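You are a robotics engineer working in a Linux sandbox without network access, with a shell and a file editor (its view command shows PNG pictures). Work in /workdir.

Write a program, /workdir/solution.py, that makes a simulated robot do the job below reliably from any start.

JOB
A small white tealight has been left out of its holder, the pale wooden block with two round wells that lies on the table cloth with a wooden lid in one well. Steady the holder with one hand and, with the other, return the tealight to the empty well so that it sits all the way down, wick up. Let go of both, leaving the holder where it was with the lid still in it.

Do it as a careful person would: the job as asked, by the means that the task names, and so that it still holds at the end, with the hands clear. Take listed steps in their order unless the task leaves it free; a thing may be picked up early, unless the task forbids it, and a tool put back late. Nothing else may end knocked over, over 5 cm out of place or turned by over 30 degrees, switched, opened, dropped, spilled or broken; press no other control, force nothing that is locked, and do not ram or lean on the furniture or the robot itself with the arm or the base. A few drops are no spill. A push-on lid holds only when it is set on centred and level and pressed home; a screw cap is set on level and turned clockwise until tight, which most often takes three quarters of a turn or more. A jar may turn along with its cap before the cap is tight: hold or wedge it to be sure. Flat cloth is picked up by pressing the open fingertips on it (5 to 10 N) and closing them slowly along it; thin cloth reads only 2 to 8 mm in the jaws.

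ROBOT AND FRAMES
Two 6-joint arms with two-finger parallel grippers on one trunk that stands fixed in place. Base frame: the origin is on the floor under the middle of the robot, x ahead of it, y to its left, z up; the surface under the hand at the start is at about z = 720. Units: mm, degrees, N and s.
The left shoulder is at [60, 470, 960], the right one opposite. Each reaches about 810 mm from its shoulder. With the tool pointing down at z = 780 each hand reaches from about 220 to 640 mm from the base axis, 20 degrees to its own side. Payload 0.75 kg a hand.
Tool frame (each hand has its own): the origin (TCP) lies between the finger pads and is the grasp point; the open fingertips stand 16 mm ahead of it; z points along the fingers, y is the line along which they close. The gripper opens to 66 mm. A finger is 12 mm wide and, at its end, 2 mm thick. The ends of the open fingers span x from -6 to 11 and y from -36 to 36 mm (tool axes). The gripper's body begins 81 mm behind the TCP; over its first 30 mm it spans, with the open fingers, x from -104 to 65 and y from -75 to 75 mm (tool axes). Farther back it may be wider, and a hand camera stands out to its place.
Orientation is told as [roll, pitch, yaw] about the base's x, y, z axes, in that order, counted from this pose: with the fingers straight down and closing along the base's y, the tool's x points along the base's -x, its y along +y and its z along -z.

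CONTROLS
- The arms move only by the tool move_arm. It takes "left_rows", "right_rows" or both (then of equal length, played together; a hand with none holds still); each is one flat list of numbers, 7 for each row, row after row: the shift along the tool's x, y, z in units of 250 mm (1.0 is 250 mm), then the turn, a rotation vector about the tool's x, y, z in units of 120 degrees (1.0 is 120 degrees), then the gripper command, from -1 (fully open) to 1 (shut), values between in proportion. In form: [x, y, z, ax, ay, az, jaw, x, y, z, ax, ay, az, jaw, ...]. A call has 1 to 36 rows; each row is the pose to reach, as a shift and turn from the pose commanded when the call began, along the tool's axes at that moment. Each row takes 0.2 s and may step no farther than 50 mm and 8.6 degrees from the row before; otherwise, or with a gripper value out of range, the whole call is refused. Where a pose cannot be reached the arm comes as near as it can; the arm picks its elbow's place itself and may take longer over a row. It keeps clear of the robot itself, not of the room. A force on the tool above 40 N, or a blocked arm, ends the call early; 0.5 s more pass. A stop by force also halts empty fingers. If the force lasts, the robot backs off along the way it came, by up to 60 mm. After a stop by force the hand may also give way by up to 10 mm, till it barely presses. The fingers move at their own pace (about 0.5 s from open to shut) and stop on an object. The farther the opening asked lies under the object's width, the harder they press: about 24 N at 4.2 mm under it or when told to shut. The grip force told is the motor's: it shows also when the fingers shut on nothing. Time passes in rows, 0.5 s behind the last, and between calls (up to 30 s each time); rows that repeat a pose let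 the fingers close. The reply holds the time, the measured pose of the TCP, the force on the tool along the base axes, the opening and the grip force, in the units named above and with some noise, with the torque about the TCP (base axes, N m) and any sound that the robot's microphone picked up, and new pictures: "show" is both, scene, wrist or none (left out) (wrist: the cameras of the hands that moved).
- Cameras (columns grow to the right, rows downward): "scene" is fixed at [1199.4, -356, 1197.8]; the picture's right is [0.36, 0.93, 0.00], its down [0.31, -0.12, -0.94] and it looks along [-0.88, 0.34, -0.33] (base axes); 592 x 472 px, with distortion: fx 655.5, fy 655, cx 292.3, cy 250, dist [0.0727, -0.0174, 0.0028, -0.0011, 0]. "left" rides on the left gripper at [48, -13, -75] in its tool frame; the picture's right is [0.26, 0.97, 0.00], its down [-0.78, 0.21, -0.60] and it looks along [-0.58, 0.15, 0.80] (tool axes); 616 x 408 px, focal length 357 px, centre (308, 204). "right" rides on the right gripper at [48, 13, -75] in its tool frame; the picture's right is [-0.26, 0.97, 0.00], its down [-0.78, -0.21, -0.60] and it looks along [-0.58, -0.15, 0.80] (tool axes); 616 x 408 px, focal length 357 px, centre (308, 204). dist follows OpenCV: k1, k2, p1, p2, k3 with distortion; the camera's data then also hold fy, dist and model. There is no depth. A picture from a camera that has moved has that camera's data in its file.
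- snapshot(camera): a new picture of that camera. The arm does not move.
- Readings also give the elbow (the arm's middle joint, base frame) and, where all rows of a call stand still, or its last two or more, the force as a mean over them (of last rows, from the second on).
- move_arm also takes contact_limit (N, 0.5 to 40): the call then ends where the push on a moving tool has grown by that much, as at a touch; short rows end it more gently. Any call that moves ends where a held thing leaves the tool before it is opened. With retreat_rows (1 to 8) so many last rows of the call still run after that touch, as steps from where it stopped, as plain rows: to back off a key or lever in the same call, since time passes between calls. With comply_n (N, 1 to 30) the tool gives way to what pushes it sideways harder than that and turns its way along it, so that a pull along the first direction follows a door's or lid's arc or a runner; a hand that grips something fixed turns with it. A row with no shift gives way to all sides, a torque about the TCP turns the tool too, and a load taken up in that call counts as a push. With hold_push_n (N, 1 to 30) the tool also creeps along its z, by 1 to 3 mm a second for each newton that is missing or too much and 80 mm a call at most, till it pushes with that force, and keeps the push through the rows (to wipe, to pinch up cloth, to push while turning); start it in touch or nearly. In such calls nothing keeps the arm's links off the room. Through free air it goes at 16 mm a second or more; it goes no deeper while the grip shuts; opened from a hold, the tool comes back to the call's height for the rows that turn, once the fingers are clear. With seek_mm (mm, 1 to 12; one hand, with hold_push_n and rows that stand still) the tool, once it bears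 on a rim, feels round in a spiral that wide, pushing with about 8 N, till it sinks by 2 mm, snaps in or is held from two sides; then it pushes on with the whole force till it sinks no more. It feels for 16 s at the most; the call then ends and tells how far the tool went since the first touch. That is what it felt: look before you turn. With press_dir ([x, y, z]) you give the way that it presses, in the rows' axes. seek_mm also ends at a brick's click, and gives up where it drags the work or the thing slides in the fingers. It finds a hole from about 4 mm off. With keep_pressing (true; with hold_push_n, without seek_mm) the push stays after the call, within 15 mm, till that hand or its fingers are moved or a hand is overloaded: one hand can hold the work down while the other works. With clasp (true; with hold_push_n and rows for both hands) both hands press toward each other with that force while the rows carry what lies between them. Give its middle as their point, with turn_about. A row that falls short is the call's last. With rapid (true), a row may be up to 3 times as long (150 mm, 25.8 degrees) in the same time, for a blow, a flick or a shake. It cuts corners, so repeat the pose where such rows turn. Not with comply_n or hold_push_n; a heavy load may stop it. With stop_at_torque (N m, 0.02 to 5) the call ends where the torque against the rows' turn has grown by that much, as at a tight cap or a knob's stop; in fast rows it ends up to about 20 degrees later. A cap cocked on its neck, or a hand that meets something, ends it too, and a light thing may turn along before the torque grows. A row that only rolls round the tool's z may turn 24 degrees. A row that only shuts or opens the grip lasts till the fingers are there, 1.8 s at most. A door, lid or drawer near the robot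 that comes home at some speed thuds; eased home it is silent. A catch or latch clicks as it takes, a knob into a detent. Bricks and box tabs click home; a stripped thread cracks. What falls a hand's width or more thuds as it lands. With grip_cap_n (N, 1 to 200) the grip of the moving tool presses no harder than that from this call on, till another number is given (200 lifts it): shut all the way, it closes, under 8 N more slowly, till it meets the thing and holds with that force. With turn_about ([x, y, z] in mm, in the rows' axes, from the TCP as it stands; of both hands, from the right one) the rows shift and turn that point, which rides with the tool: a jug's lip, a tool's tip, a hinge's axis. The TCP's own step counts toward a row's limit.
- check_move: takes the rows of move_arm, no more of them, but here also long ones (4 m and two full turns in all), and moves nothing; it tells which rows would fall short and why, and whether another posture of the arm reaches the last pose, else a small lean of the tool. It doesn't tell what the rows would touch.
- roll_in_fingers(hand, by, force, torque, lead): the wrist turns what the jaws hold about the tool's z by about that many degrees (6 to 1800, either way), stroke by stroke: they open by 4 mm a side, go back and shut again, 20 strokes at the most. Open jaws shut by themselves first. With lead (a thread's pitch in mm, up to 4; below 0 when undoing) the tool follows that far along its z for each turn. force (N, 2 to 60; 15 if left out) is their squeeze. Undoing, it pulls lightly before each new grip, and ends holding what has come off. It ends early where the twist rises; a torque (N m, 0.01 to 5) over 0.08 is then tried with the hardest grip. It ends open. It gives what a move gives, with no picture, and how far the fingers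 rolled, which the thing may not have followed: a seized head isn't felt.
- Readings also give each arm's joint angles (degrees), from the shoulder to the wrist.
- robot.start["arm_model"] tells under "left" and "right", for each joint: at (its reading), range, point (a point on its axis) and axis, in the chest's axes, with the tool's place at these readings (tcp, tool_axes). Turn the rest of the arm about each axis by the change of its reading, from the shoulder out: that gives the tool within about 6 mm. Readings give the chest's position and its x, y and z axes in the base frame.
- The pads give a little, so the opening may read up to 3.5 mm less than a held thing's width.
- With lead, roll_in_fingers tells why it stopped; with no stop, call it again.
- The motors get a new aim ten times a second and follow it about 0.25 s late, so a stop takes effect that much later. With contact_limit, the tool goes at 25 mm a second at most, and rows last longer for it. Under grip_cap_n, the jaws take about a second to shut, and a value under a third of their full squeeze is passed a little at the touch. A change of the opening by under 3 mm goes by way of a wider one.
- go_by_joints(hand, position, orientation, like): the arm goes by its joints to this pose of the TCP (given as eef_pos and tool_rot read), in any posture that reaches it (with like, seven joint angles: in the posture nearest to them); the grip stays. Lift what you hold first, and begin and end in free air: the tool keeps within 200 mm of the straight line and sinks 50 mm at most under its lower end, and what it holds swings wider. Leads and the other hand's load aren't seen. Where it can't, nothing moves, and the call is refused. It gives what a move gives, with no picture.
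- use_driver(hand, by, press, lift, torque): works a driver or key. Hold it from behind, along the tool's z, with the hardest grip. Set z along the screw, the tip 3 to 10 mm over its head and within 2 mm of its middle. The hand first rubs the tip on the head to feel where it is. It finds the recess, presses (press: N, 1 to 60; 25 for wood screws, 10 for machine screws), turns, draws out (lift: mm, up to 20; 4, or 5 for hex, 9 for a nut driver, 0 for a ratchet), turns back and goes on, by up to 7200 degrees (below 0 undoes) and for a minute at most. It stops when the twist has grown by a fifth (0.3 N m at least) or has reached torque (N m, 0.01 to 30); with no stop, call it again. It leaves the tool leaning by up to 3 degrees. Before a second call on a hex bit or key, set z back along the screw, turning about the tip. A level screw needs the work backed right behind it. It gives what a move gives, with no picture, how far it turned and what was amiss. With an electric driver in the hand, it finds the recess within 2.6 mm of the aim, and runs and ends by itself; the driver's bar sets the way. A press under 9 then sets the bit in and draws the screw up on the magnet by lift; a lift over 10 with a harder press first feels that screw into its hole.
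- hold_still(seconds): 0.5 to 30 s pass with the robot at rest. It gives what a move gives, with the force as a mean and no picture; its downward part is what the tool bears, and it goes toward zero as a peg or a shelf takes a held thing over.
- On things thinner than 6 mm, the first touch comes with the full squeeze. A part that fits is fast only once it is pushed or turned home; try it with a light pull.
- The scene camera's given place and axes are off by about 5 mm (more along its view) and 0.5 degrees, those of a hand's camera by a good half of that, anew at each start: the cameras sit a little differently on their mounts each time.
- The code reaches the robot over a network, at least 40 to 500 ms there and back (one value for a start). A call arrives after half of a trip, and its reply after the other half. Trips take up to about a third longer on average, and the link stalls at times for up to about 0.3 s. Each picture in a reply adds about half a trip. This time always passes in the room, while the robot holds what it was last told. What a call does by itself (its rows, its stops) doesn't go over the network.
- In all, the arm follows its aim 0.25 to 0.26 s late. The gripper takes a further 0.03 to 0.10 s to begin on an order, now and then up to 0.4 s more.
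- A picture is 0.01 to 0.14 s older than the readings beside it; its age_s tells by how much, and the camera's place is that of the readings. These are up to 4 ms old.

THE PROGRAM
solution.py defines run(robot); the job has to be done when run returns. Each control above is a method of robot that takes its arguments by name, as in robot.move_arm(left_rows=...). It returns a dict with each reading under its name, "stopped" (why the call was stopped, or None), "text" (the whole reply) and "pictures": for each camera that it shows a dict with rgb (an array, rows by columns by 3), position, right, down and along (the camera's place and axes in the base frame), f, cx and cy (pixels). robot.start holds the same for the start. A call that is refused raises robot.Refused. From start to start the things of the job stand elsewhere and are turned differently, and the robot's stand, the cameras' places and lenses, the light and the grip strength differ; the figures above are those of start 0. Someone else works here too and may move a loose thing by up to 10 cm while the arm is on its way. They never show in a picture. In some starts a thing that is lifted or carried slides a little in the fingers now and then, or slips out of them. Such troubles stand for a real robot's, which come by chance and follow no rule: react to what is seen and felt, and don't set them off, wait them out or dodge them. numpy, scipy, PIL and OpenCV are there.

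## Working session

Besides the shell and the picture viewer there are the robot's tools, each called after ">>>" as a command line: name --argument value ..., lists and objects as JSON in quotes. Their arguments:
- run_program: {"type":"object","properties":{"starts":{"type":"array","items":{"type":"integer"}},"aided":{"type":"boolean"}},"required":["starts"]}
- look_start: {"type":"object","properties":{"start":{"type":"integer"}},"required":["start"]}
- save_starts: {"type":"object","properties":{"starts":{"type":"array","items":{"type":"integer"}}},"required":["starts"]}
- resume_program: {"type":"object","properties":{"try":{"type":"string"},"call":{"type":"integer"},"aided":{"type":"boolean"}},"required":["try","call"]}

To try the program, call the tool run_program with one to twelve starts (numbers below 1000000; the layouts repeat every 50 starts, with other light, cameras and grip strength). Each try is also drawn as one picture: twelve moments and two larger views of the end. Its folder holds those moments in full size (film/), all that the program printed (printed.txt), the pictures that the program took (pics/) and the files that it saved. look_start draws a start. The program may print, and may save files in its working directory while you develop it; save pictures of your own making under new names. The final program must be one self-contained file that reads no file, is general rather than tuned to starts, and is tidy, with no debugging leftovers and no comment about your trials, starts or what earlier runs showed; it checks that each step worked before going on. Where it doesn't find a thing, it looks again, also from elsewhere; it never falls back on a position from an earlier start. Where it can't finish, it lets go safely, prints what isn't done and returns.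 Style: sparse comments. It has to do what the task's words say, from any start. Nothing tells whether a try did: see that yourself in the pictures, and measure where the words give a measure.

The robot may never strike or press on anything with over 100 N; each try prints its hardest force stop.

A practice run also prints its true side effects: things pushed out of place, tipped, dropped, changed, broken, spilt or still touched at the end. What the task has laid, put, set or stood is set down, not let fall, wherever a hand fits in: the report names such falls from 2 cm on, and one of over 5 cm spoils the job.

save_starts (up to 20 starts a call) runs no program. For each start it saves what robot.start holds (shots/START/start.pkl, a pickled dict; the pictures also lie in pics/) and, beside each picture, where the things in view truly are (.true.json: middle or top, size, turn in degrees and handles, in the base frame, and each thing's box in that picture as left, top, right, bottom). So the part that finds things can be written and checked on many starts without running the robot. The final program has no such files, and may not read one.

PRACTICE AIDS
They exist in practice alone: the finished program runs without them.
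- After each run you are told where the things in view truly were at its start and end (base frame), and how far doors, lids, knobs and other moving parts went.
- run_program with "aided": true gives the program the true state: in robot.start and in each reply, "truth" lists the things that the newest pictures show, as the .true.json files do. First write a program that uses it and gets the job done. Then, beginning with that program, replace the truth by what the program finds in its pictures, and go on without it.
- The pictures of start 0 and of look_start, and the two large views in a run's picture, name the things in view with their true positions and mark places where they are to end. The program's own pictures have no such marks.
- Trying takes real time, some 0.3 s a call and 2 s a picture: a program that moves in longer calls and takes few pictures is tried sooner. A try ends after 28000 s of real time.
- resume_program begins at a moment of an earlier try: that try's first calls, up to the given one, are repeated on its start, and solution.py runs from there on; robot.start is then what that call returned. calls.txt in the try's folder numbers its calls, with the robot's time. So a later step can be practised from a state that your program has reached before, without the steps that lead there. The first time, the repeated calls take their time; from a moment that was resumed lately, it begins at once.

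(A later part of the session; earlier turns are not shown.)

```bash
cd /workdir && sed -n 1,420p dev/act.py
```

```text
DOWN = np.diag([-1.0, 1.0, -1.0])
JOINTS = [0, 1, 3, 4, 5, 6]
PLAY = np.array([0.13, 1.25, 0.35, 0.12, 0.22, 0.08])  # half of each joint's friction dead band, degrees
REST = np.array([0, 0.2, 0, 0, 0, 0])  # aims within the dead band, bearing down a little
OPEN, SQUEEZE = 66.0, 22.0
MOST_TRIES = 14
HAND_LENGTH, MOST_ROLL = 200.0, 120.0
# Shoulder to wrist: the more an arm is stretched, the more its joints' friction reads as a collision.
EASY_REACH, LONG_REACH, FULL_REACH = 547.0, 572.0, 595.0
TIP = np.array([8.4, 0, 16.25])  # the fingertips' lower corner in the tool frame
EYE = np.array([48.0, 0, -75])
HOLDER_GRIP, HOLDER_TILT = np.array([-27.0, 0, -20]), 54.0
CUP_GRIP = np.array([-3.0, 0, -8.5])
LEAST_TILT, MOST_TILT = 31.0, 45.0  # any steeper, and the hands meet; any flatter, and the well is hard to see
# The tealight's foot on its way to the well (outward, sideways, up): slanted, so that no joint turns back.
GLIDE = ((-8, 4, 16), (-5, 2.2, 10), (-2.6, 0.8, 5.5), (-1, 0, 2))

# A direct grip also serves for the well; any other only for moving the tealight to a handier place.
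Grip = namedtuple('Grip', 'cost arm direct tilt swing opening')


def lean(tilt):
    """Tool axes with the fingers tilted from straight down toward +x, closing level."""
    return turn(-tilt * EY) @ DOWN


def angle_between(a, b):
    return np.degrees(np.arccos(np.clip(a @ b, -1, 1)))


def eased(length, least):
    """Shares of a way of so many full steps; they shrink toward its end, lest the arm overshoot."""
    left, shares = length, []
    while left > least:
        left -= np.clip(left / 2, least, 1)
        shares.append(1 - left / length)
    return shares + [1.0]


def room_to_trunk(p, R):
    """How far the gripper stays from the trunk's beam, which is set back above the table."""
    return p[0] - 72 * R[0, 2] - np.interp(p[2], (745, 810), (258, 236))


def hand_outline(opening):
    k = np.arange(0, 61, 4.0)[:, None]
    fingers = [[x, s * (opening / 2 + y), TIP[2]] + k * [dx, s * dy, -1]
               for s in (-1, 1) for x, dx in ((-1, -0.36), (TIP[0], 0.21)) for y, dy in ((0, 0.1), (1.6, 0.4))]
    body = np.linspace([65, -75, -81], [65, 75, -81], 11)
    camera = np.linspace([62, -34, -64], [62, 34, -64], 5)
    return np.vstack(fingers), np.vstack([body, camera])


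class Arm:
    """One arm: its readings, kinematics and the slack that friction leaves in its joints."""

    def __init__(self, name, start):
        self.name = name
        model, chest = start['arm_model'][name], np.array(start['chest position'], float)
        self.zero = np.array(model['at'])[JOINTS]
        self.points = np.array(model['point'])[JOINTS] + chest
        self.axes = unit(np.array(model['axis'])[JOINTS])
        self.tcp = np.array(model['tcp']) + chest
        self.tool = Rotation.from_matrix(np.array(model['tool_axes']).T).as_matrix()
        self.shoulder = self.points[1]
        self.slack = np.zeros(6)
        self.opening = OPEN
        self.mount = None
        self.q = self.zero
        self.read(start)
        self.home = self.p, self.R

    def read(self, reply, moved=False):
        self.p = np.array(reply[self.name + '_eef_pos'], float)
        self.R = Rotation.from_euler('xyz', reply[self.name + '_tool_rot'], degrees=True).as_matrix() @ DOWN
        q = np.array(reply[self.name + '_joint angles'], float)[JOINTS]
        if not moved:
            self.slack = np.clip(self.slack - (q - self.q), -PLAY, PLAY)
        self.q = q
        self.width = reply[self.name + '_gripper_width']

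    def kinematics(self, q):
        """The tool's place and axes at these joint angles, and their Jacobian."""
        R, t, axes, points = np.eye(3), np.zeros(3), [], []
        for axis, point, angle in zip(self.axes, self.points, q - self.zero):
            axes.append(R @ axis)
            points.append(R @ point + t)
            step = turn(axis * angle)
            t, R = t + R @ (point - step @ point), R @ step
        p = R @ self.tcp + t
        return p, R @ self.tool, np.vstack([np.radians(np.cross(axes, p - np.array(points))).T, np.transpose(axes)])

    def jacobian(self, q):
        return self.kinematics(q)[2]

    def posture(self, goal, goal_axes):
        """Joint angles for a pose; of the wrist's two ways to it, one that keeps the forearm off its stops."""
        q, hold = self.q, np.diag([0, 0, 0, 2e-4, 0, 0])
        for _ in range(40):
            p, R, J = self.kinematics(q)
            miss = np.r_[goal - p, turn_of(goal_axes @ R.T)]
            dq = np.linalg.solve(J.T @ J + hold + 1e-3 * np.eye(6), J.T @ miss + hold @ (self.q - q))
            q = q + dq / max(abs(dq).max() / 15, 1)
            if abs(dq).max() < 0.01:
                break
        if abs(q[3]) > MOST_ROLL:
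            q = q + [0, 0, 0, 180, -2 * q[4], 180]
        return (q + 180) % 360 - 180

    def outward(self, point):
        return unit((point - self.shoulder) * [1, 1, 0])

    def aim(self, point, axis, axis_in_tool, swing=0.0):
        """Tool axes that lay an axis of the tool along a given one, the fingers pointing away from the shoulder."""
        way = turn(swing * UP) @ self.outward(point)
        along, up = axis @ way, axis[2]
        tilt = np.arccos(np.clip(-axis_in_tool[2] / np.hypot(along, up), -1, 1)) - np.arctan2(along, up)
        fingers = np.sin(tilt) * way - np.cos(tilt) * UP
        return Rotation.align_vectors([axis, fingers], [axis_in_tool, UP])[0].as_matrix()

    def stretch(self, p, R):
        return np.linalg.norm(p - HAND_LENGTH * R[:, 2] - self.shoulder)

    def lookout(self, point, back, up):
        """A pose behind and above a point from which the hand's camera sees it."""
        poses = []
        for swing in np.sign(self.shoulder[1]) * np.array([0, -20, -40, -60]):
            p = point - back * turn(swing * UP) @ self.outward(point) + up * UP
            poses += [(p, self.aim(point, UP, lean(tilt)[2], swing)) for tilt in np.arange(LEAST_TILT, 56, 2)]
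        return min(poses, key=lambda pose: max(self.stretch(*pose) - EASY_REACH, -room_to_trunk(*pose), 0))

    def path_to(self, goal, goal_axes, step):
        """Steps on a straight line, the wrist's joints turning evenly: place, axes, Jacobian and joint rates."""
        q, (p0, R0, J) = self.q, self.kinematics(self.q)
        excess = max(self.stretch(goal, goal_axes) - FULL_REACH, 0)
        shift = goal - self.p - excess * unit(goal - HAND_LENGTH * goal_axes[:, 2] - self.shoulder)
        spin = goal_axes @ self.R.T
        twist = (self.posture(p0 + shift, spin @ R0) - q)[3:]
        length = max(np.linalg.norm(shift) / step, np.linalg.norm(turn_of(spin)) / 5.5, abs(twist).max() / 15)
        done = 0.0
        for share in eased(length, min(2 / step, 1)):
            before, q = q, np.r_[q[:3], self.q[3:] + share * twist]
            for _ in range(4):
                p, R, J = self.kinematics(q)
                q[:3] += np.clip(np.linalg.lstsq(J[:3, :3], p0 + share * shift - p, rcond=1e-3)[0], -15, 15)
            yield self.p + share * shift, R @ R0.T @ self.R, J, (q - before) / (share - done)
            done = share

    def rows_to(self, goal, goal_axes, step):
        """Rows for that path; each joint's aim leads it by its dead band."""
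        def commanded(p, R, J):
            lead = J @ self.slack
            return p + lead[:3], turn(lead[3:]) @ R

        here = self.p, self.R, self.jacobian(self.q)
        (p0, R0), poses = commanded(*here), []
        for p, R, J, rates in self.path_to(goal, goal_axes, step):
            levers = np.maximum(np.linalg.norm(J[:3], axis=0), 1.2)
            play = PLAY * [1, min(levers[1] / 11, 1.15), 1, 1, 1, 1]
            self.slack = np.where(abs(rates) * levers > 0.35, np.sign(rates) * play, self.slack)
            if not poses:
                poses.append(commanded(*here))
            poses.append(commanded(p, R, J))
        rows = [np.zeros(6)]
        for p, R in poses:
            row = np.r_[R0.T @ (p - p0), turn_of(R0.T @ R)]
            gap = row - rows[-1]
            parts = int(max(np.linalg.norm(gap[:3]) / 48, np.linalg.norm(gap[3:]) / 8.2)) + 1
            rows += list(np.linspace(rows[-1], row, parts + 1)[1:])
        return rows[1:]

    def rows_to_rest(self):
        """Takes the lead off the joints, which would otherwise creep on."""
        change = self.jacobian(self.q) @ (REST - self.slack)
        self.slack = REST.copy()
        return [np.r_[change[:3] @ self.R, change[3:] @ self.R]] * 3

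    def encode(self, rows):
        jaw = np.clip(1 - 2 * self.opening / OPEN, -1, 1)
        return [float(v) for row in rows for v in (*(row[:3] / 250), *(row[3:] / 120), jaw)]


class Setback(Exception):
    """A step did not work out; the job goes on from what is then seen."""


class Job:
    def __init__(self, robot):
        self.robot, self.pictures = robot, dict(robot.start['pictures'])
        self.arms = [Arm(name, robot.start) for name in ('left', 'right')]
        self.picker, self.steadier = self.arms
        self.axis = None  # from the lid's well toward the empty one
        self.holder = self.cup = None  # where each was last seen
        self.holder_by = {}  # each hand sees the holder a little elsewhere
        self.holder_origin = None  # as the picker first saw it
        self.holder_lost, self.steadying = True, False
        self.carrier = self.in_hand = None
        self.table_z = TABLE_Z  # as the carrier reads it
        self.failed_grips = []  # since the last one that held

    # Moving and looking

    def send(self, arm, rows, look=False, **options):
        if look:
            options['show'] = 'wrist'
        try:
            reply = self.robot.move_arm(**{arm.name + '_rows': arm.encode(rows)}, **options)
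        except self.robot.Refused as refusal:
            raise Setback(f'a move of the {arm.name} hand was refused: {refusal}') from refusal
        for each in self.arms:
            each.read(reply, each is arm)
        self.pictures.update(reply['pictures'])
        if reply['stopped']:
            arm.slack[:] = 0
            if 'left the tool' in reply['stopped'] and arm is self.carrier:
                self.lose_cup()
            raise Setback(f'the {arm.name} hand was stopped: {reply["stopped"]}')
        return 'out of reach' not in reply['text']

    def go(self, arm, p, R, step=25.0, look=False):
        for _ in range(4):
            rows = arm.rows_to(p, R, step)
            if self.send(arm, (rows + rows[-1:])[:36], look) and len(rows) <= 36:
                break
            step = min(1.5 * step, 40)
        if np.linalg.norm(arm.p - p) > 45:
            raise Setback(f'the {arm.name} hand does not get where it is sent')

    def rise(self, arm, by, step=10.0):
        """Straight up; a hand that was pressing spends the first of its way on easing off."""
        goal = arm.p + by * UP
        for _ in range(3):
            self.go(arm, goal, arm.R, step)
            if arm.p[2] > goal[2] - 8:
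                break

    def go_home(self, arm):
        if np.linalg.norm(arm.p - arm.home[0]) > 30:
            self.go(arm, *arm.home, step=35)

    def set_jaws(self, arm, opening, look=False):
        arm.opening = opening
        self.send(arm, arm.rows_to_rest(), look, grip_cap_n=SQUEEZE)

    def release(self, arm, opening):
        for _ in range(3):
            self.set_jaws(arm, opening)
            if arm.width > opening - 4:
                return
        raise Setback(f'the {arm.name} fingers do not open')

    def view(self, arm):
        return View(self.pictures[arm.name], arm.mount)

    def fresh_view(self, camera, mount=None):
        self.pictures.update(self.robot.snapshot(camera=camera)['pictures'])
        return View(self.pictures[camera], mount)

    def calibrate(self):
        for arm in self.arms:
            for _ in range(3):
                shift, rotation, support = fit_mount(self.pictures[arm.name], arm.p, arm.R)
                if support > 0.8:
                    arm.mount = shift, rotation
                    break
                self.go(arm, arm.p - 40 * UP, arm.R, look=True)

    def views_around(self):
        """The scene as it is, then with the hands out of the way, then from either hand at several places."""
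        yield self.fresh_view('scene')
        self.let_go_of_holder()
        for arm in self.arms:
            self.go_home(arm)
        yield self.fresh_view('scene')
        for arm in self.arms:
            side = np.sign(arm.shoulder[1])
            for x, y in ((330, 130), (500, 130), (470, -20), (320, -40)):
                self.go(arm, *arm.lookout(np.array([x, side * y, TABLE_Z]), 90, 150), look=True)
                yield self.view(arm)
            self.go_home(arm)

    def find(self, search, name):
        for view in self.views_around():
            fit = search(view)
            if fit:
                return fit
        raise Setback(f'the {name} is nowhere to be seen')

    def sight(self, arm, point, search):
        for back, up in ((70, 75), (125, 115)):
            self.go(arm, *arm.lookout(point, back, up), look=True)
            fit = search(self.view(arm))
            if fit:
                return fit
        return None

    def close_in(self, arm, fit, grip_pose, follow, offsets, tolerance, name):
        """Brings the open hand to its grip in steps, with a look after each."""
        offsets = offsets + [(0, 0, 0)] * 6
        for offset in offsets:
            p, R, frame = grip_pose(fit)
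            self.go(arm, p + frame @ offset, R, step=12, look=True)
            if offset is not offsets[0] and np.linalg.norm(arm.p - p - frame @ offset) > 9:
                raise Setback(f'something hinders the hand on its way to the {name}')
            before, fit = fit, follow(self.view(arm), fit)
            if fit is None or np.linalg.norm(fit.t - before.t) > (20 if offset is offsets[0] else 7):
                raise Setback(f'the {name} is no longer where it was')
            p, R, frame = grip_pose(fit)
            if not any(offset) and (abs((arm.p - p) @ frame) < tolerance).all():
                return fit
        raise Setback(f'the hand does not get round the {name}')

    # The holder

    def search_holder(self, view):
        """The holder with its x toward the empty well."""
        fit = search_holder(view)
        if fit is None:
            return None
        side = empty_side(view, fit) if self.axis is None else self.axis @ fit.R[:, 0]
        if abs(side) < 0.12:
            return None
        return fit if side > 0 else fit._replace(R=fit.R @ turn(180 * UP))

    def locate_holder(self):
        self.holder = self.find(self.search_holder, 'holder')
        self.holder_lost, self.holder_by = False, {}
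        self.cup = self.cup or search_cup(View(self.pictures['scene']))
        if self.axis is None:
            self.axis = self.holder.R[:, 0]
            self.steadier, self.picker = sorted(self.arms, key=lambda arm: arm.shoulder @ self.axis)

    def steady_holder(self):
        arm = self.steadier

        def grip_pose(fit):
            R = fit.R @ lean(HOLDER_TILT)
            return fit.t + fit.R @ HOLDER_GRIP - R @ TIP, R, fit.R

        def follow(view, fit):
            fit = fit_model(view, holder_edges, fit.R, fit.t, stiffness(5, 1, 1), slide=20)
            return fit if fit.support > 0.5 else None

        arm.opening, self.holder_lost = OPEN, True
        p, R, frame = grip_pose(self.holder)
        self.go(arm, p + frame @ [-80, 0, 70], R, look=True)
        fit = self.search_holder(self.view(arm))
        if fit is None or np.linalg.norm(fit.t - self.holder.t) > 45:
            raise Setback('the holder is not where it was seen')
        fit = self.close_in(arm, fit, grip_pose, follow, [(-42, 0, 38), (-16, 0, 15)], (5, 3, 4), 'holder')
        self.set_jaws(arm, 0)
        if abs(arm.width - BLOCK[1]) > 4:
            raise Setback('the fingers missed the holder')
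        self.holder = self.holder_by[arm] = fit
        self.axis, self.holder_lost, self.steadying = fit.R[:, 0], False, True

    def let_go_of_holder(self):
        arm = self.steadier
        if self.steadying:
            self.steadying = False
            self.release(arm, OPEN)
            self.go(arm, arm.p - 25 * self.axis + 45 * UP, arm.R, step=10)
            self.go(arm, arm.p - 70 * self.axis + 70 * UP, arm.R)

    def inspect_holder(self):
        """Looks into the well from close by."""
        arm = self.picker
        arm.opening = OPEN
        for known in (self.holder_by.get(arm), None):
            fit = known or self.sight(arm, well_of(self.holder), self.search_holder)
            if fit:
                self.go(arm, *arm.lookout(well_of(fit), 31, 46), look=True)
                view = self.view(arm)
                fit = best_of(fit_model(view, holder_edges, fit.R, fit.t, stiffness(5, 2, 2), slide)
                              for slide in (0, 30))
                if fit.support > 0.45:
                    self.holder_by[arm], self.holder_origin = fit, self.holder_origin or fit
                    return view, fit
        self.holder_lost = not self.steadying
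        raise Setback('the well cannot be made out')

    # The tealight

    def cup_grip(self, arm, cup, tilt, swing):
        R = arm.aim(cup.t, cup.R[:, 2], lean(tilt)[2], swing)
        frame = R @ lean(tilt).T
        return cup.t + frame @ CUP_GRIP - R @ TIP, R, frame

    def grips(self, arm, cup):
        """Every grip of this hand that is in reach, with what speaks against it."""
        holder = self.holder_by[self.picker]
        over_well = Fit(holder.R, well_of(holder) + CUP_H * UP)
        for tilt in (7, 15, 23, *range(31, 54, 2)):
            later = arm.stretch(*self.cup_grip(arm, over_well, tilt, 0)[:2])
            for swing in range(-75, 76, 15):
                p, R, frame = self.cup_grip(arm, cup, tilt, swing)
                stretch = arm.stretch(p, R)
                if stretch > FULL_REACH or room_to_trunk(p, R) < 0:
                    continue
                direct = arm is self.picker and LEAST_TILT <= tilt <= MOST_TILT and max(stretch, later) < LONG_REACH
                sight = holder_distance(holder, np.linspace(cup.t - 10 * frame[:, 0], p + R @ EYE, 20)).min()
                cost = (abs(swing) / 30 + abs(tilt - LEAST_TILT) / 15 + (0 if direct else 3.5) + max(-sight, 0) / 3
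                        + max(stretch - EASY_REACH, direct * later - EASY_REACH, 0) / 15
                        + sum(0.5 + 0.7 * (grip.swing == swing) for grip in self.failed_grips if grip.arm is arm))
                for opening in (58, 48):
                    fingers, body = (holder_distance(holder, part @ R.T + p).min() for part in hand_outline(opening))
                    tight = max(8 - fingers, 0) / 2 + 1.5 * max(2 - fingers, 0) + (58 - opening) / 20
                    if body > 5:
                        yield Grip(cost + tight, arm, direct, tilt, swing, opening)

    def plan_grip(self, cup):
        grips = [grip for arm in self.arms for grip in self.grips(arm, cup)]
        if not grips:
            raise Setback('the tealight is out of reach')
        return min(grips, key=lambda grip: grip.cost)

    def height_of(self, cup):
        """The height above the table of what the tealight stands on."""
```

```bash
cd /workdir && sed -n 421,900p dev/act.py; cat dev/wrap.py
```

```text
        return BLOCK[2] if cup.t[2] > self.holder_by[self.picker].t[2] else 0.0

    def make_way(self, cup, margin):
        """Lets go of the holder where that hand would hinder the other."""
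        if (cup.t - well_of(self.holder_by[self.picker])) @ self.axis < -margin:
            self.let_go_of_holder()

    def sight_cup(self, arm):
        cup, self.cup = self.cup, None
        ground = TABLE_Z + self.height_of(cup)
        for _ in range(4):
            self.make_way(cup, 20)
            guess, cup = cup, self.sight(arm, cup.t, lambda view: search_cup(view, ground))
            if cup is None:
                break
            if np.linalg.norm(cup.t - guess.t) < 40:
                self.cup = cup
                return cup
            self.failed_grips = []
        raise Setback('the tealight is not where it was seen')

    def pick_up(self, cup, grip):
        def follow(view, fit):
            fit = fit_model(view, cup_edges, fit.R, fit.t, stiffness(5, 1, 20), slide=20)
            return fit if cup_quality(view, fit) > 0.45 else None

        arm = grip.arm
        arm.opening = grip.opening
        cup = self.close_in(arm, cup, lambda fit: self.cup_grip(arm, fit, grip.tilt, grip.swing), follow,
                            [(-32, 0, 42), (-12, 0, 20), (-3, 0, 7)], (2.5, 4, 2), 'tealight')
        self.set_jaws(arm, 0, look=True)
        if abs(arm.width - 2 * CUP_R + 1) > 3:
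            raise Setback('the fingers missed the tealight')
        self.failed_grips = []
        self.carrier, self.in_hand = arm, Fit(arm.R.T @ cup.R, (cup.t - arm.p) @ arm.R)
        self.table_z = cup.t[2] - CUP_H - self.height_of(cup)
        self.see_in_hand()
        height = arm.p[2] + BLOCK[2] + 16 - self.height_of(cup)
        for _ in range(3):
            self.go(arm, np.r_[arm.p[:2], height], arm.R, step=10, look=True)
            self.see_in_hand()
            if arm.p[2] > height - 5:
                return
        raise Setback('the tealight does not lift')

    def lose_cup(self):
        self.cup, self.carrier = Fit(np.eye(3), np.r_[self.carrier.p[:2], TABLE_Z + CUP_H]), None

    def see_in_hand(self):
        """Measures anew how the tealight sits in the fingers."""
        arm = self.carrier
        if arm.width < 2 * CUP_R - 8:
            self.lose_cup()
            raise Setback('the tealight has slipped out')
        view, R, t = self.view(arm), arm.R @ self.in_hand.R, arm.p + arm.R @ self.in_hand.t
        cup = fit_model(view, cup_edges, R, t, stiffness(3, 3, 20), slide=8)
        if cup.support < 0.8:
            others = [fit_model(view, cup_edges, turn(pitch * arm.R[:, 1]) @ R, t, stiffness(6, 6, 20), slide=36)
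                      for pitch in (0, -12, 12)]
            best = best_of(others)
            cup = best if best.support > cup.support + 0.1 else cup
        if cup.support < 0.5:
            raise Setback('the tealight cannot be made out in the fingers')
        self.in_hand = Fit(arm.R.T @ cup.R, (cup.t - arm.p) @ arm.R)
        return view, cup

    def carry_pose(self, foot, axis):
        """The hand's pose that puts the tealight's foot at a point and its wick along an axis."""
        arm, axis_in_tool = self.carrier, self.in_hand.R[:, 2]
        R = arm.aim(foot, axis, axis_in_tool)
        if np.linalg.norm(turn_of(R @ arm.R.T)) < 1.3:
            R = arm.R
        return foot - R @ (self.in_hand.t - CUP_H * axis_in_tool), R

    def check_grip(self):
        axis = self.in_hand.R[:, 2]
        below_fingers = (TIP - self.in_hand.t) @ axis + CUP_H
        tilt = np.degrees(np.arctan2(-axis[0], -axis[2]))
        if not (LEAST_TILT - 6 < tilt < MOST_TILT + 6 and abs(axis[1]) < 0.15 and below_fingers > 5):
            raise Setback('the tealight sits badly in the fingers')

    def set_down(self):
        """Stands the tealight on the cloth beside the holder."""
        arm = self.carrier
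        holder = self.holder_by.get(arm, self.holder)
        up, axis = holder.R[:, 2], self.in_hand.R[:, 2]
        spot = np.r_[(holder.t + 65 * self.axis - 80 * EX)[:2], self.table_z]
        tilt = np.clip(np.degrees(np.arctan2(-axis[0], -axis[2])), LEAST_TILT if self.steadying else 5, 53)
        R = arm.aim(spot, up, lean(tilt)[2])
        middle = R @ (self.in_hand.t - CUP_H / 2 * axis)
        lowest = (np.vstack([cup_outline(self.in_hand), TIP]) @ R.T @ up).min()
        p = spot - middle + (middle @ up - lowest) * up
        self.go(arm, np.r_[arm.p[:2], max(arm.p[2], self.table_z + BLOCK[2] + 40)], arm.R, step=10)
        for height, step in ((BLOCK[2] + 15, 20), (8, 10), (-1, 3)):
            self.go(arm, p + height * up, R, step=step)
        self.carrier = None
        self.release(arm, 56)
        self.cup = Fit(np.eye(3), spot + CUP_H * UP)
        self.rise(arm, 70)
        if arm is self.steadier:
            self.go_home(arm)

    def fetch_cup(self):
        """Ends with the tealight in the picker; from an awkward place it is first moved to a handier one."""
        for _ in range(3):
            self.cup = self.cup or self.find(search_cup, 'tealight')
            cup = self.sight_cup(self.picker)
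            grip = self.plan_grip(cup)
            self.failed_grips.append(grip)
            self.make_way(cup, 8 if grip.direct else -np.inf)
            if grip.arm is self.steadier:
                self.go_home(self.picker)
                seen, cup = cup, self.sight_cup(grip.arm)
                if np.linalg.norm(cup.t - seen.t) > 40:
                    self.go_home(grip.arm)
                    continue
            self.pick_up(cup, grip)
            if grip.direct:
                return
            self.set_down()
        raise Setback('the tealight does not come within reach')

    def bring_over_well(self, offset, step=2.0):
        """Moves the tealight's foot to an offset from the well's mouth; returns where it then is, and its tilt."""
        arm = self.picker

        def well_frame(holder):
            side = unit(np.cross(holder.R[:, 2], arm.outward(holder.t)))
            return np.c_[np.cross(side, holder.R[:, 2]), side, holder.R[:, 2]]

        holder = self.holder_by[arm]
        self.check_grip()
        self.go(arm, *self.carry_pose(well_of(holder) + well_frame(holder) @ offset, holder.R[:, 2]), step, look=True)
        view, cup = self.see_in_hand()
        holder = fit_model(view.without(cup_outline(cup)), holder_edges, holder.R, holder.t, stiffness(3, 0.5, 0.5),
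                           slide=14)
        if holder.support < 0.55:
            raise Setback('the well cannot be made out past the tealight')
        self.holder_by[arm] = holder
        foot = (cup.t - CUP_H * cup.R[:, 2] - well_of(holder)) @ well_frame(holder)
        return foot, angle_between(cup.R[:, 2], holder.R[:, 2])

    def enter_well(self):
        """One glide into the well; true if the tealight then hangs upright inside it."""
        for offset in GLIDE[1:]:
            foot, _ = self.bring_over_well(offset)
        for _ in range(3):
            if -2 < foot[0] < 0.3 and abs(foot[1]) < 0.7:
                break
            foot, _ = self.bring_over_well(GLIDE[-1])
        depth = 2.0
        for _ in range(4):
            foot, tilt = self.bring_over_well((-0.3, 0, -depth), 1.5)
            if foot[2] < -4 or tilt > 4 or (foot[2] > -1 and np.hypot(*foot[:2]) > 1):
                break
            depth = 6.0 if foot[2] < -1 else 2.5
        return foot[2] < -4 and tilt < 4

    def insert(self):
        arm = self.picker
        for _ in range(6):
            for _ in range(3):
                if self.bring_over_well(GLIDE[0], 15)[0][2] > GLIDE[1][2] + 2:
                    break
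            if self.enter_well():
                self.carrier = None
                self.release(arm, 50)
                self.rise(arm, 25, 8)
                return
            self.rise(arm, 14, 4)
        raise Setback('the tealight does not go into the well')

    def level_cup(self, cup):
        """Rocks a cocked tealight level with the shut fingertips, so that it sinks into the well."""
        arm, holder = self.picker, self.holder_by[self.picker]
        up, R = holder.R[:, 2], arm.R
        hinge, tilt = unit(np.cross(up, cup.R[:, 2])), angle_between(up, cup.R[:, 2])
        spot = 13 * np.cross(up, hinge) + CUP_H / 2 * up
        path = [(tilt, 16), (tilt, 4), (tilt * 2 / 3, 0), (tilt / 3, 0), (0, 0), (0, -5), (0, -9)]
        self.set_jaws(arm, 0)
        for angle, clear in path:
            tip = well_of(holder) + 3 * up + turn(angle * hinge) @ (spot + clear * up)
            self.go(arm, tip - R @ TIP, R, step=8 if clear > 10 else 2.5)
        self.rise(arm, 30, 8)

    # The whole job

    def put_back(self, view, holder):
        """One go at seating the tealight, from what this view of the holder shows."""
        if not is_bare(view, holder):
            cup = search_cup(view, holder.t[2])
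            if cup and abs((cup.t - holder.t) @ holder.R[:, 2] - CUP_H) < 6:
                self.cup = cup
            elif cup := search_cocked(view, holder):
                return self.level_cup(cup)
        self.fetch_cup()
        if not self.steadying:
            self.go(self.picker, *self.carry_pose(holder.t + holder.R @ [110, 0, 16], holder.R[:, 2]), step=15)
            self.steady_holder()
        self.insert()

    def free_hands(self):
        """Sets down what is still carried and lifts the idle hands clear."""
        if self.carrier and self.carrier.width > 2 * CUP_R - 8:
            self.set_down()
        self.carrier = None
        for arm in self.arms:
            if arm.p[2] < TABLE_Z + 85 and not (arm is self.steadier and self.steadying):
                self.set_jaws(arm, max(arm.opening, 56))
                self.rise(arm, TABLE_Z + 100 - arm.p[2])

    def holder_fault(self, holder):
        shift = np.linalg.norm((holder.t - self.holder_origin.t)[:2])
        spin = angle_between(holder.R[:, 0], self.holder_origin.R[:, 0])
        return f'the holder is {shift:.0f} mm and {spin:.0f} degrees off its place' if shift > 15 or spin > 12 else None

    def work(self):
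        """Goes on till the tealight is seen seated in the released holder; returns what is not done, if anything."""
        problem = 'it does not stay down'
        for count in range(MOST_TRIES + 2):
            try:
                if count == 0:
                    self.calibrate()
                self.free_hands()
                if self.holder_lost:
                    self.locate_holder()
                if count == 0:
                    self.steady_holder()
                view, holder = self.inspect_holder()
                if not is_seated(view, holder):
                    if count < MOST_TRIES:
                        self.put_back(view, holder)
                elif self.steadying:
                    self.let_go_of_holder()
                else:
                    return self.holder_fault(holder)
            except Setback as setback:
                problem = str(setback)
                print('Looking again:', problem)
        return f'the tealight is not seated ({problem})'

    def withdraw(self):
        for step in (self.free_hands, self.let_go_of_holder, *(partial(self.go_home, arm) for arm in self.arms)):
            try:
                step()
            except Setback as setback:
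                print('While letting go:', setback)


def run(robot):
    job = Job(robot)
    try:
        fault = job.work()
    finally:
        job.withdraw()
    print(f'Not done: {fault}.' if fault else 'The tealight sits in its well.')


# ---- dev wrapper
import pickle as _pk, traceback as _tb, time as _time
np.set_printoptions(precision=1, suppress=True, linewidth=200)
_LOG = []; _TR = []; _print = print
def print(*a):
    line = ' '.join(str(x) for x in a); _TR.append(line)
    if not line.startswith(('[', '   ')) or 'STOP' in line: _print(line[:230])
class _Rec:
    def __init__(s, robot):
        s.r = robot; s.start = robot.start; s.Refused = robot.Refused; s.n = 0
    def __getattr__(s, name):
        def call(**kw):
            r = getattr(s.r, name)(**kw); s.n += 1
            slim = dict(r); slim['pictures'] = {k: {a: b for a, b in p.items() if a != 'rgb'} for k, p in r['pictures'].items()}
            _LOG.append((name, kw, slim))
            if r.get('stopped'): print('   STOP', s.n, r['stopped'])
            t = r.get('truth')
            if t:
                o = [(x['name'][:3], x['centre'], x['tilt']) for x in t if x['name'] in ('tealight', 'wooden holder block')]
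                if o != getattr(s, 'o', None): print('      truth', s.n, o)
                s.o = o
            return r
        return call
def _spy(cls, name, fmt):
    f = getattr(cls, name)
    def g(self, *a, **k):
        r = f(self, *a, **k); print(f'[{self.robot.n}] {name}', fmt(self, r, *a, **k)); return r
    setattr(cls, name, g)
def _f(x): return None if x is None else f'{x.t} ax {x.R[:2, 2] * 57.3} {x.support:.2f}/{x.seen:.2f}'
_spy(Job, 'go', lambda s, r, arm, p, R, *a, **k: f'{arm.name} {p} miss {arm.p - p} {turn_of(arm.R @ R.T)} q5 {arm.q[4]:.0f}')
_spy(Job, 'set_jaws', lambda s, r, arm, w, **k: f'{arm.name} {w} -> {arm.width}')
_spy(Job, 'see_in_hand', lambda s, r: f'{_f(s.in_hand)} sup {r[1].support:.2f} w {s.carrier.width}')
_spy(Job, 'bring_over_well', lambda s, r, *a, **k: f'{a} FOOT {r[0]} tilt {r[1]:.1f} H {_f(s.holder_by[s.picker])}')
_spy(Job, 'inspect_holder', lambda s, r: _f(r[1]))
_spy(Job, 'search_holder', lambda s, r, v: _f(r))
_spy(Job, 'sight_cup', lambda s, r, *a: _f(r))
_spy(Job, 'close_in', lambda s, r, *a: _f(r))
_spy(Job, 'find', lambda s, r, *a: f'{a[1]} {_f(r)}')
_spy(Job, 'enter_well', lambda s, r: r)
_spy(Job, 'plan_grip', lambda s, r, *a: (round(float(r.cost), 1), r.arm.name, bool(r.direct), r[3:]))
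_spy(Job, 'level_cup', lambda s, r, c: _f(c))
_seated = is_seated
def is_seated(view, holder):
    up = holder.R[:, 2]; seat = well_of(holder) - (WELL_DEPTH - CUP_H) * up
    fit = fit_model(view, sunk_cup_edges, holder.R, seat, stiffness((1, 1, 6), 2, 20), reaches=(10, 7, 5, 3, 2, 2))
    r = _seated(view, holder); print('   seated', r, (fit.t - seat) @ holder.R, f'{fit.support:.2f}', np.array(wick_contrast(view, fit)) * 100); return r
_run = run
def run(robot):
    rec = _Rec(robot)
    try: _run(rec)
    except Exception: _tb.print_exc(); print(_tb.format_exc())
    finally:
        st = dict(robot.start); st['pictures'] = {k: {a: b for a, b in p.items() if a != 'rgb'} for k, p in st['pictures'].items()}
        _pk.dump((st, _LOG), open('log.pkl', 'wb')); open('trace.txt', 'w').write('\n'.join(_TR) + '\n')
```

```bash
cd /workdir && ls shots | head -80; ls shots/37 shots/37/pics; ls runs | tail -20; cat dev/tools.py; cat dev/pic.py; cat runs/027_start37/printed.txt | head -80
```

```text
0
1
10
11
12
13
137
14
15
16
17
18
187
19
2
3
37
4
5
6
7
8
87
9
shots/37:
pics
start.pkl

shots/37/pics:
000_left.json
000_left.png
000_left.true.json
000_right.json
000_right.png
000_right.true.json
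000_scene.json
000_scene.png
000_scene.true.json
023_start32
023_start33
023_start34
023_start35
023_start36
023_start37
023_start38
023_start39
023_start40
023_start41
023_start42
023_start43
025_start37
026_start44
026_start45
026_start46
026_start47
026_start48
026_start49
027_start37
import json, pickle, glob, os, re, sys
import numpy as np, cv2
from scipy.spatial.transform import Rotation as Ro
np.set_printoptions(precision=2, suppress=True, linewidth=190)
R0 = np.diag([-1, 1, -1.])
NOM = {'left': (np.array([48, -12.8, -75.1]), np.array([0.256, 0.9667, 0.]), np.array([-0.5767, 0.153, 0.8025])),
       'right': (np.array([48, 12.8, -74.7]), np.array([-0.256, 0.9667, 0.]), np.array([-0.5767, -0.153, 0.8025]))}
def load(png):
    p = json.load(open(png[:-4] + '.json')); p['rgb'] = cv2.imread(png)[..., ::-1].copy(); return p
def tool_of(d, h):
    return np.array(d[h + '_eef_pos'], float), Ro.from_euler('xyz', d[h + '_tool_rot'], degrees=True).as_matrix() @ R0
def truth_of(s):
    return {x['name']: x for x in json.load(open(f'shots/{s}/pics/000_scene.true.json'))['things']}
def draw(V, pic, fits, zoom=3, size=(200, 150), centre=None, flip=False, label=''):
    view, im = V, np.ascontiguousarray(pic['rgb'][..., ::-1])
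    c = view.project(fits[0].t) if centre is None else np.array(centre)
    o = np.round(c - np.array(size) / 2)
    M = np.array([[zoom, 0, -o[0] * zoom], [0, zoom, -o[1] * zoom]], float)
    im = cv2.warpAffine(im, M, (int(size[0] * zoom), int(size[1] * zoom)), flags=cv2.INTER_CUBIC)
    for f in fits:
        E, P, uv, n, r, w, J = f.debug
        for u, ri, wi in zip(uv, r, w):
            col = (255, 0, 0) if wi < .1 else (0, 255, 0) if abs(ri) < 1 else (0, 0, 255)
            cv2.circle(im, tuple(np.round((u - o) * zoom * 8).astype(int)), 10, col, -1, cv2.LINE_AA, 3)
    if flip: im = np.ascontiguousarray(im[::-1, ::-1])
    cv2.putText(im, label, (4, 14), 0, .5, (255, 0, 255), 1)
    return im
def mont(ims, cols, out='/tmp/a.png'):
    while len(ims) % cols: ims = ims + [np.zeros_like(ims[0])]
    cv2.imwrite(out, np.vstack([np.hstack(ims[i:i + cols]) for i in range(0, len(ims), cols)]))
def plot(series, w=290, h=190, title=''):
    im = np.full((h, w, 3), 255, np.uint8)
    X = np.concatenate([s[0] for s in series]); Y = np.concatenate([s[1] for s in series])
    x0, x1, y0, y1 = X.min(), X.max() + 1e-9, Y.min(), Y.max() + 1e-9
    f = lambda x, y: (int(35 + (x - x0) / (x1 - x0) * (w - 42)), int(h - 16 - (y - y0) / (y1 - y0) * (h - 32)))
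    if y0 < 0 < y1: cv2.line(im, f(x0, 0), f(x1, 0), (200, 200, 200))
    for x, y, c, line in series:
        for i in range(len(x)):
            cv2.circle(im, f(x[i], y[i]), 2, c, -1)
            if line and i: cv2.line(im, f(x[i - 1], y[i - 1]), f(x[i], y[i]), c)
    for t, p in ((f'{y1:.2f}', (0, 20)), (f'{y0:.2f}', (0, h - 16)), (f'{x0:.1f}', (30, h - 3)), (f'{x1:.1f}', (w - 35, h - 3)), (title, (80, 11))):
        cv2.putText(im, t, p, 0, .38, (0, 0, 0))
    return im
import sys; sys.path.insert(0,'dev')
from jl import *
_C={}
def call_pic(run,n,cam):
    if run not in _C: _C[run]=(pickle.load(open(run+'/log.pkl','rb')),{f:json.load(open(f[:-4]+'.json')) for f in sorted(glob.glob(run+'/pics/*.png'))})
    (st,log),J=_C[run]
    if n==0: return load(f'{run}/pics/000_{cam}.png')
    k=sum(cam in r['pictures'] for _,_,r in log[:n]); assert cam in log[n-1][2]['pictures']
    fs=[f for f in J if f.endswith(cam+'.png')]; p=load(fs[k]); p['file']=fs[k]; return p
def mount(run,cam):
    call_pic(run,0,cam); st=_C[run][0][0]; A=M.Arm(cam,st); return M.fit_mount(call_pic(run,0,cam),A.p,A.R)[:2]
def view(run,n,cam='left'): return M.View(call_pic(run,n,cam),None if cam=='scene' else mount(run,cam))
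def overlay(run,n,cam,fits,zoom=1):
    p=call_pic(run,n,cam); V=view(run,n,cam); im=cv2.resize(np.ascontiguousarray(p['rgb'][...,::-1]),None,fx=zoom,fy=zoom,interpolation=cv2.INTER_CUBIC)
    for model,f in fits:
        E=model(f.R.T@(V.C-f.t)); P,uv,nn=M.place_edges(V,E,f.R,f.t)
        for u,s in zip(uv,V.sees(uv)): cv2.circle(im,tuple(np.round((u+.5)*zoom*8-4).astype(int)),8,(0,255,0) if s else (255,0,0),-1,cv2.LINE_AA,3)
    cv2.putText(im,f'{run[5:]} {n}',(4,14),0,.5,(255,0,255),1)
    return im
if __name__=='__main__':
    ims=[]
    for a in sys.argv[2:]:
        n,_,cam=a.partition(':'); im=overlay(sys.argv[1],int(n),cam or 'left',[]); ims.append(cv2.copyMakeBorder(im,0,max(0,480-im.shape[0]),0,max(0,640-im.shape[1]),0)[:480,:640])
    mont(ims,2)
{'stopped': None, 'text': "right hand would fall short: row 2, 3 (row 2: the arm would meet the robot's body; short by 27.0 mm and 0.0 degrees; no clear posture reaches the last pose from here; it does with the tool turned by [0.0, 30.0, 0.0] degrees about the base axes)", 'right hand would fall short': "row 2, 3 (row 2: the arm would meet the robot's body; short by 27.0 mm and 0.0 degrees; no clear posture reaches the last pose from here; it does with the tool turned by [0.0, 30.0, 0.0] degrees about the base axes)", 'truth': [{'name': 'wooden holder block', 'centre': [226.0, -297.0, 736.0], 'size': [92.0, 45.0, 33.0], 'yaw': -135.0, 'tilt': 0, 'foot_top_z': [720.0, 753.0]}, {'name': 'tealight', 'centre': [279.0, -115.0, 728.0], 'size': [38.0, 38.0, 17.0], 'yaw': 14.0, 'tilt': 0, 'foot_top_z': [720.0, 737.0]}, {'name': 'block', 'top': [241.0, -282.0, 735.0], 'size': [39.0, 39.0], 'yaw': -135.0}, {'name': 'round wooden lid', 'centre': [211.0, -312.0, 740.0], 'size': [38.0, 38.0, 11.0], 'yaw': -135.0, 'tilt': 0, 'foot_top_z':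 [735.0, 746.0]}, {'name': 'felt waxing block', 'centre': [516.0, -262.0, 735.0], 'size': [60.0, 42.0, 30.0], 'yaw': -143.0, 'tilt': 0, 'foot_top_z': [720.0, 750.0]}, {'name': 'sanding block', 'centre': [368.0, -509.0, 735.0], 'size': [110.0, 62.0, 30.0], 'yaw': -60.0, 'tilt': 0, 'foot_top_z': [720.0, 750.0]}, {'name': 'beeswax block', 'centre': [262.0, -587.0, 732.0], 'size': [75.0, 50.0, 24.0], 'yaw': -123.0, 'tilt': 0, 'foot_top_z': [720.0, 744.0]}], 'pictures': {}}
-20 0 [ 214.7 -308.3  750. ] room -42 [ 46.3  14.5 147.9   0.   17.7   1.2] right hand would fall short: row 2, 3 (row 2: the arm would meet the robot's body; short by 27.0 mm and 0.0 degrees; no clear posture reaches the last pose from here; it does with the tool turned by [0.0, 30.0, 0.0] degrees about the base axes)
-20 -10 [ 216.6 -306.4  749.1] room -31 [ 46.1  18.6 140.1   0.4  31.3   0.7] right hand would fall short: row 2, 3 (row 2: the arm would meet the robot's body; short by 17.0 mm and 0.0 degrees; no clear posture reaches the last pose from here; it does with the tool turned by [0.0, 15.0, -2.0] degrees about the base axes)
-20 -15 [ 217.6 -305.4  748.5] room -26 [ 46.   21.2 136.2   0.4  37.7   0.6] right hand would fall short: row 2, 3 (row 2: the arm would meet the robot's body; short by 13.0 mm and 0.0 degrees; no clear posture reaches the last pose from here; it does with the tool turned by [-11.0, 11.0, 0.0] degrees about the base axes)
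-20 -20 [ 218.4 -304.6  747.7] room -21 [ 46.   24.  132.2   0.5  43.8   0.5] right hand would fall short: row 2, 3 (row 2: the arm would meet the robot's body; short by 7.0 mm and 0.0 degrees; no clear posture reaches the last pose from here; it does with the tool turned by [-11.0, 11.0, 0.0] degrees about the base axes)
-20 -25 [ 219.3 -303.7  746.8] room -17 [ 45.9  27.  128.3   0.5  49.8   0.4] right hand would fall short: row 3 (row 3: the arm would meet the robot's body; short by 29.0 mm and 0.0 degrees; no clear posture reaches the last pose from here; it does with the tool turned by [-11.0, 11.0, 0.0] degrees about the base axes)
-20 -30 [ 220.1 -302.9  745.9] room -12 [ 45.9  30.1 124.4   0.5  55.5   0.4] every row is in reach
-20 -40 [ 221.4 -301.6  743.7] room -4 [ 45.8  36.7 116.6   0.6  66.7   0.3] every row is in reach
0 0 [ 228.8 -294.2  750. ] room -27 [ 46.2  16.2 143.8   0.   20.1   1.1] right hand would fall short: row 2, 3 (row 2: the arm would meet the robot's body; short by 12.0 mm and 0.0 degrees; no clear posture reaches the last pose from here; it does with the tool turned by [-11.0, 11.0, 0.0] degrees about the base axes)
0 -10 [ 230.8 -292.2  749.1] room -17 [ 46.   20.4 135.9   0.3  33.8   0.7] every row is in reach
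0 -15 [ 231.7 -291.3  748.5] room -12 [ 45.9  23.  131.9   0.4  40.2   0.6] every row is in reach
0 -20 [ 232.6 -290.4  747.7] room -7 [ 45.9  25.8 127.9   0.4  46.4   0.5] every row is in reach
0 -25 [ 233.4 -289.6  746.8] room -2 [ 45.8  28.8 123.8   0.5  52.4   0.4] every row is in reach
0 -30 [ 234.2 -288.8  745.9] room 2 [ 45.8  31.9 119.8   0.5  58.3   0.4] every row is in reach
0 -40 [ 235.6 -287.4  743.7] room 10 [ 45.7  38.5 111.9   0.5  69.6   0.3] every row is in reach
20 0 [ 243. -280.  750.] room -13 [ 46.1  18.  139.6   0.   22.5   1. ] every row is in reach
20 -10 [ 244.9 -278.1  749.1] room -3 [ 45.9  22.3 131.6   0.3  36.2   0.7] every row is in reach
20 -15 [ 245.8 -277.2  748.5] room 2 [ 45.9  24.9 127.5   0.3  42.7   0.6] every row is in reach
20 -20 [ 246.7 -276.3  747.7] room 7 [ 45.8  27.7 123.4   0.4  49.    0.5] every row is in reach
20 -25 [ 247.6 -275.4  746.8] room 12 [ 45.8  30.7 119.3   0.4  55.1   0.4] every row is in reach
20 -30 [ 248.3 -274.7  745.9] room 16 [ 45.8  33.9 115.1   0.4  61.1   0.4] every row is in reach
20 -40 [ 249.7 -273.3  743.7] room 24 [ 45.7  40.5 106.9   0.5  72.6   0.4] every row is in reach
work 90 -15 556 [ 52.3  57.5  58.   -9.4  76.6 -34.6] every row is in reach
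work 90 -25 585 [ 54.4  66.9  41.5 -14.3  92.3 -33.6] every row is in reach
work 90 -35 613 [ 56.2  84.2  10.  -20.3 114.4 -37.5] right hand would fall short: row 1, 2 (row 1: joint 2 at its end (1 is at the shoulder); short by 20.0 mm and 4.0 degrees; no clear posture reaches the last pose from here; it does with the tool turned by [0.0, -25.0, 17.0] degrees about the base axe
work 70 -15 566 [ 50.4  60.   53.   -5.   81.3 -18.2] every row is in reach
work 70 -25 600 [ 51.6  73.8  27.4  -7.9 102.6 -18.6] right hand would fall short: row 1, 2 (row 1: joint 2 at its end (1 is at the shoulder); short by 4.0 mm and 0.0 degrees; no clear posture reaches the last pose from here; it does with the tool turned by [14.0, -5.0, 0.0] degrees about the base axes)
work 70 -35 632 [ 52.5  83.9   9.7 -10.8 117.9 -19.8] right hand would fall short: row 1, 2 (row 1: joint 2 at its end (1 is at the shoulder); short by 36.0 mm and 4.0 degrees; no clear posture reaches the last pose from here; it does with the tool turned by [28.0, -10.0, 0.0] degrees about the base axe
```

>>> look_start --start 37

```text
time_s: 0.0
left_eef_pos: [285.0, -49.4, 952.1]
left_tool_rot: [0.8, 0.4, -0.1]
left_contact_force: [0.0, -0.2, -0.2]
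left_ft_torque: [-0.07, -0.03, 0.01]
left_gripper_width: 66.1
left_grip_force: 0.1
left_joint angles: [66.6, 53.0, 0.0, 25.8, 0.1, 102.2, 66.4]
left_elbow: [169.1, 217.2, 1093.0]
right_eef_pos: [311.4, -486.8, 1013.5]
right_tool_rot: [0.1, 0.4, -0.1]
right_contact_force: [-0.2, 0.6, -0.3]
right_ft_torque: [-0.02, 0.0, 0.0]
right_gripper_width: 66.1
right_grip_force: 0.0
right_joint angles: [-3.8, -19.2, 0.0, 118.7, 0.1, 80.9, -3.8]
right_elbow: [17.0, -467.0, 1263.0]
chest position: [0.1, 0.1, 960.0]
chest axes: [[1.0, 0.0, 0.0], [0.0, 1.0, 0.0], [0.0, 0.0, 1.0]]
pictures: runs/028_start37/pics/000_scene.png, runs/028_start37/pics/000_right.png, runs/028_start37/pics/000_left.png
```

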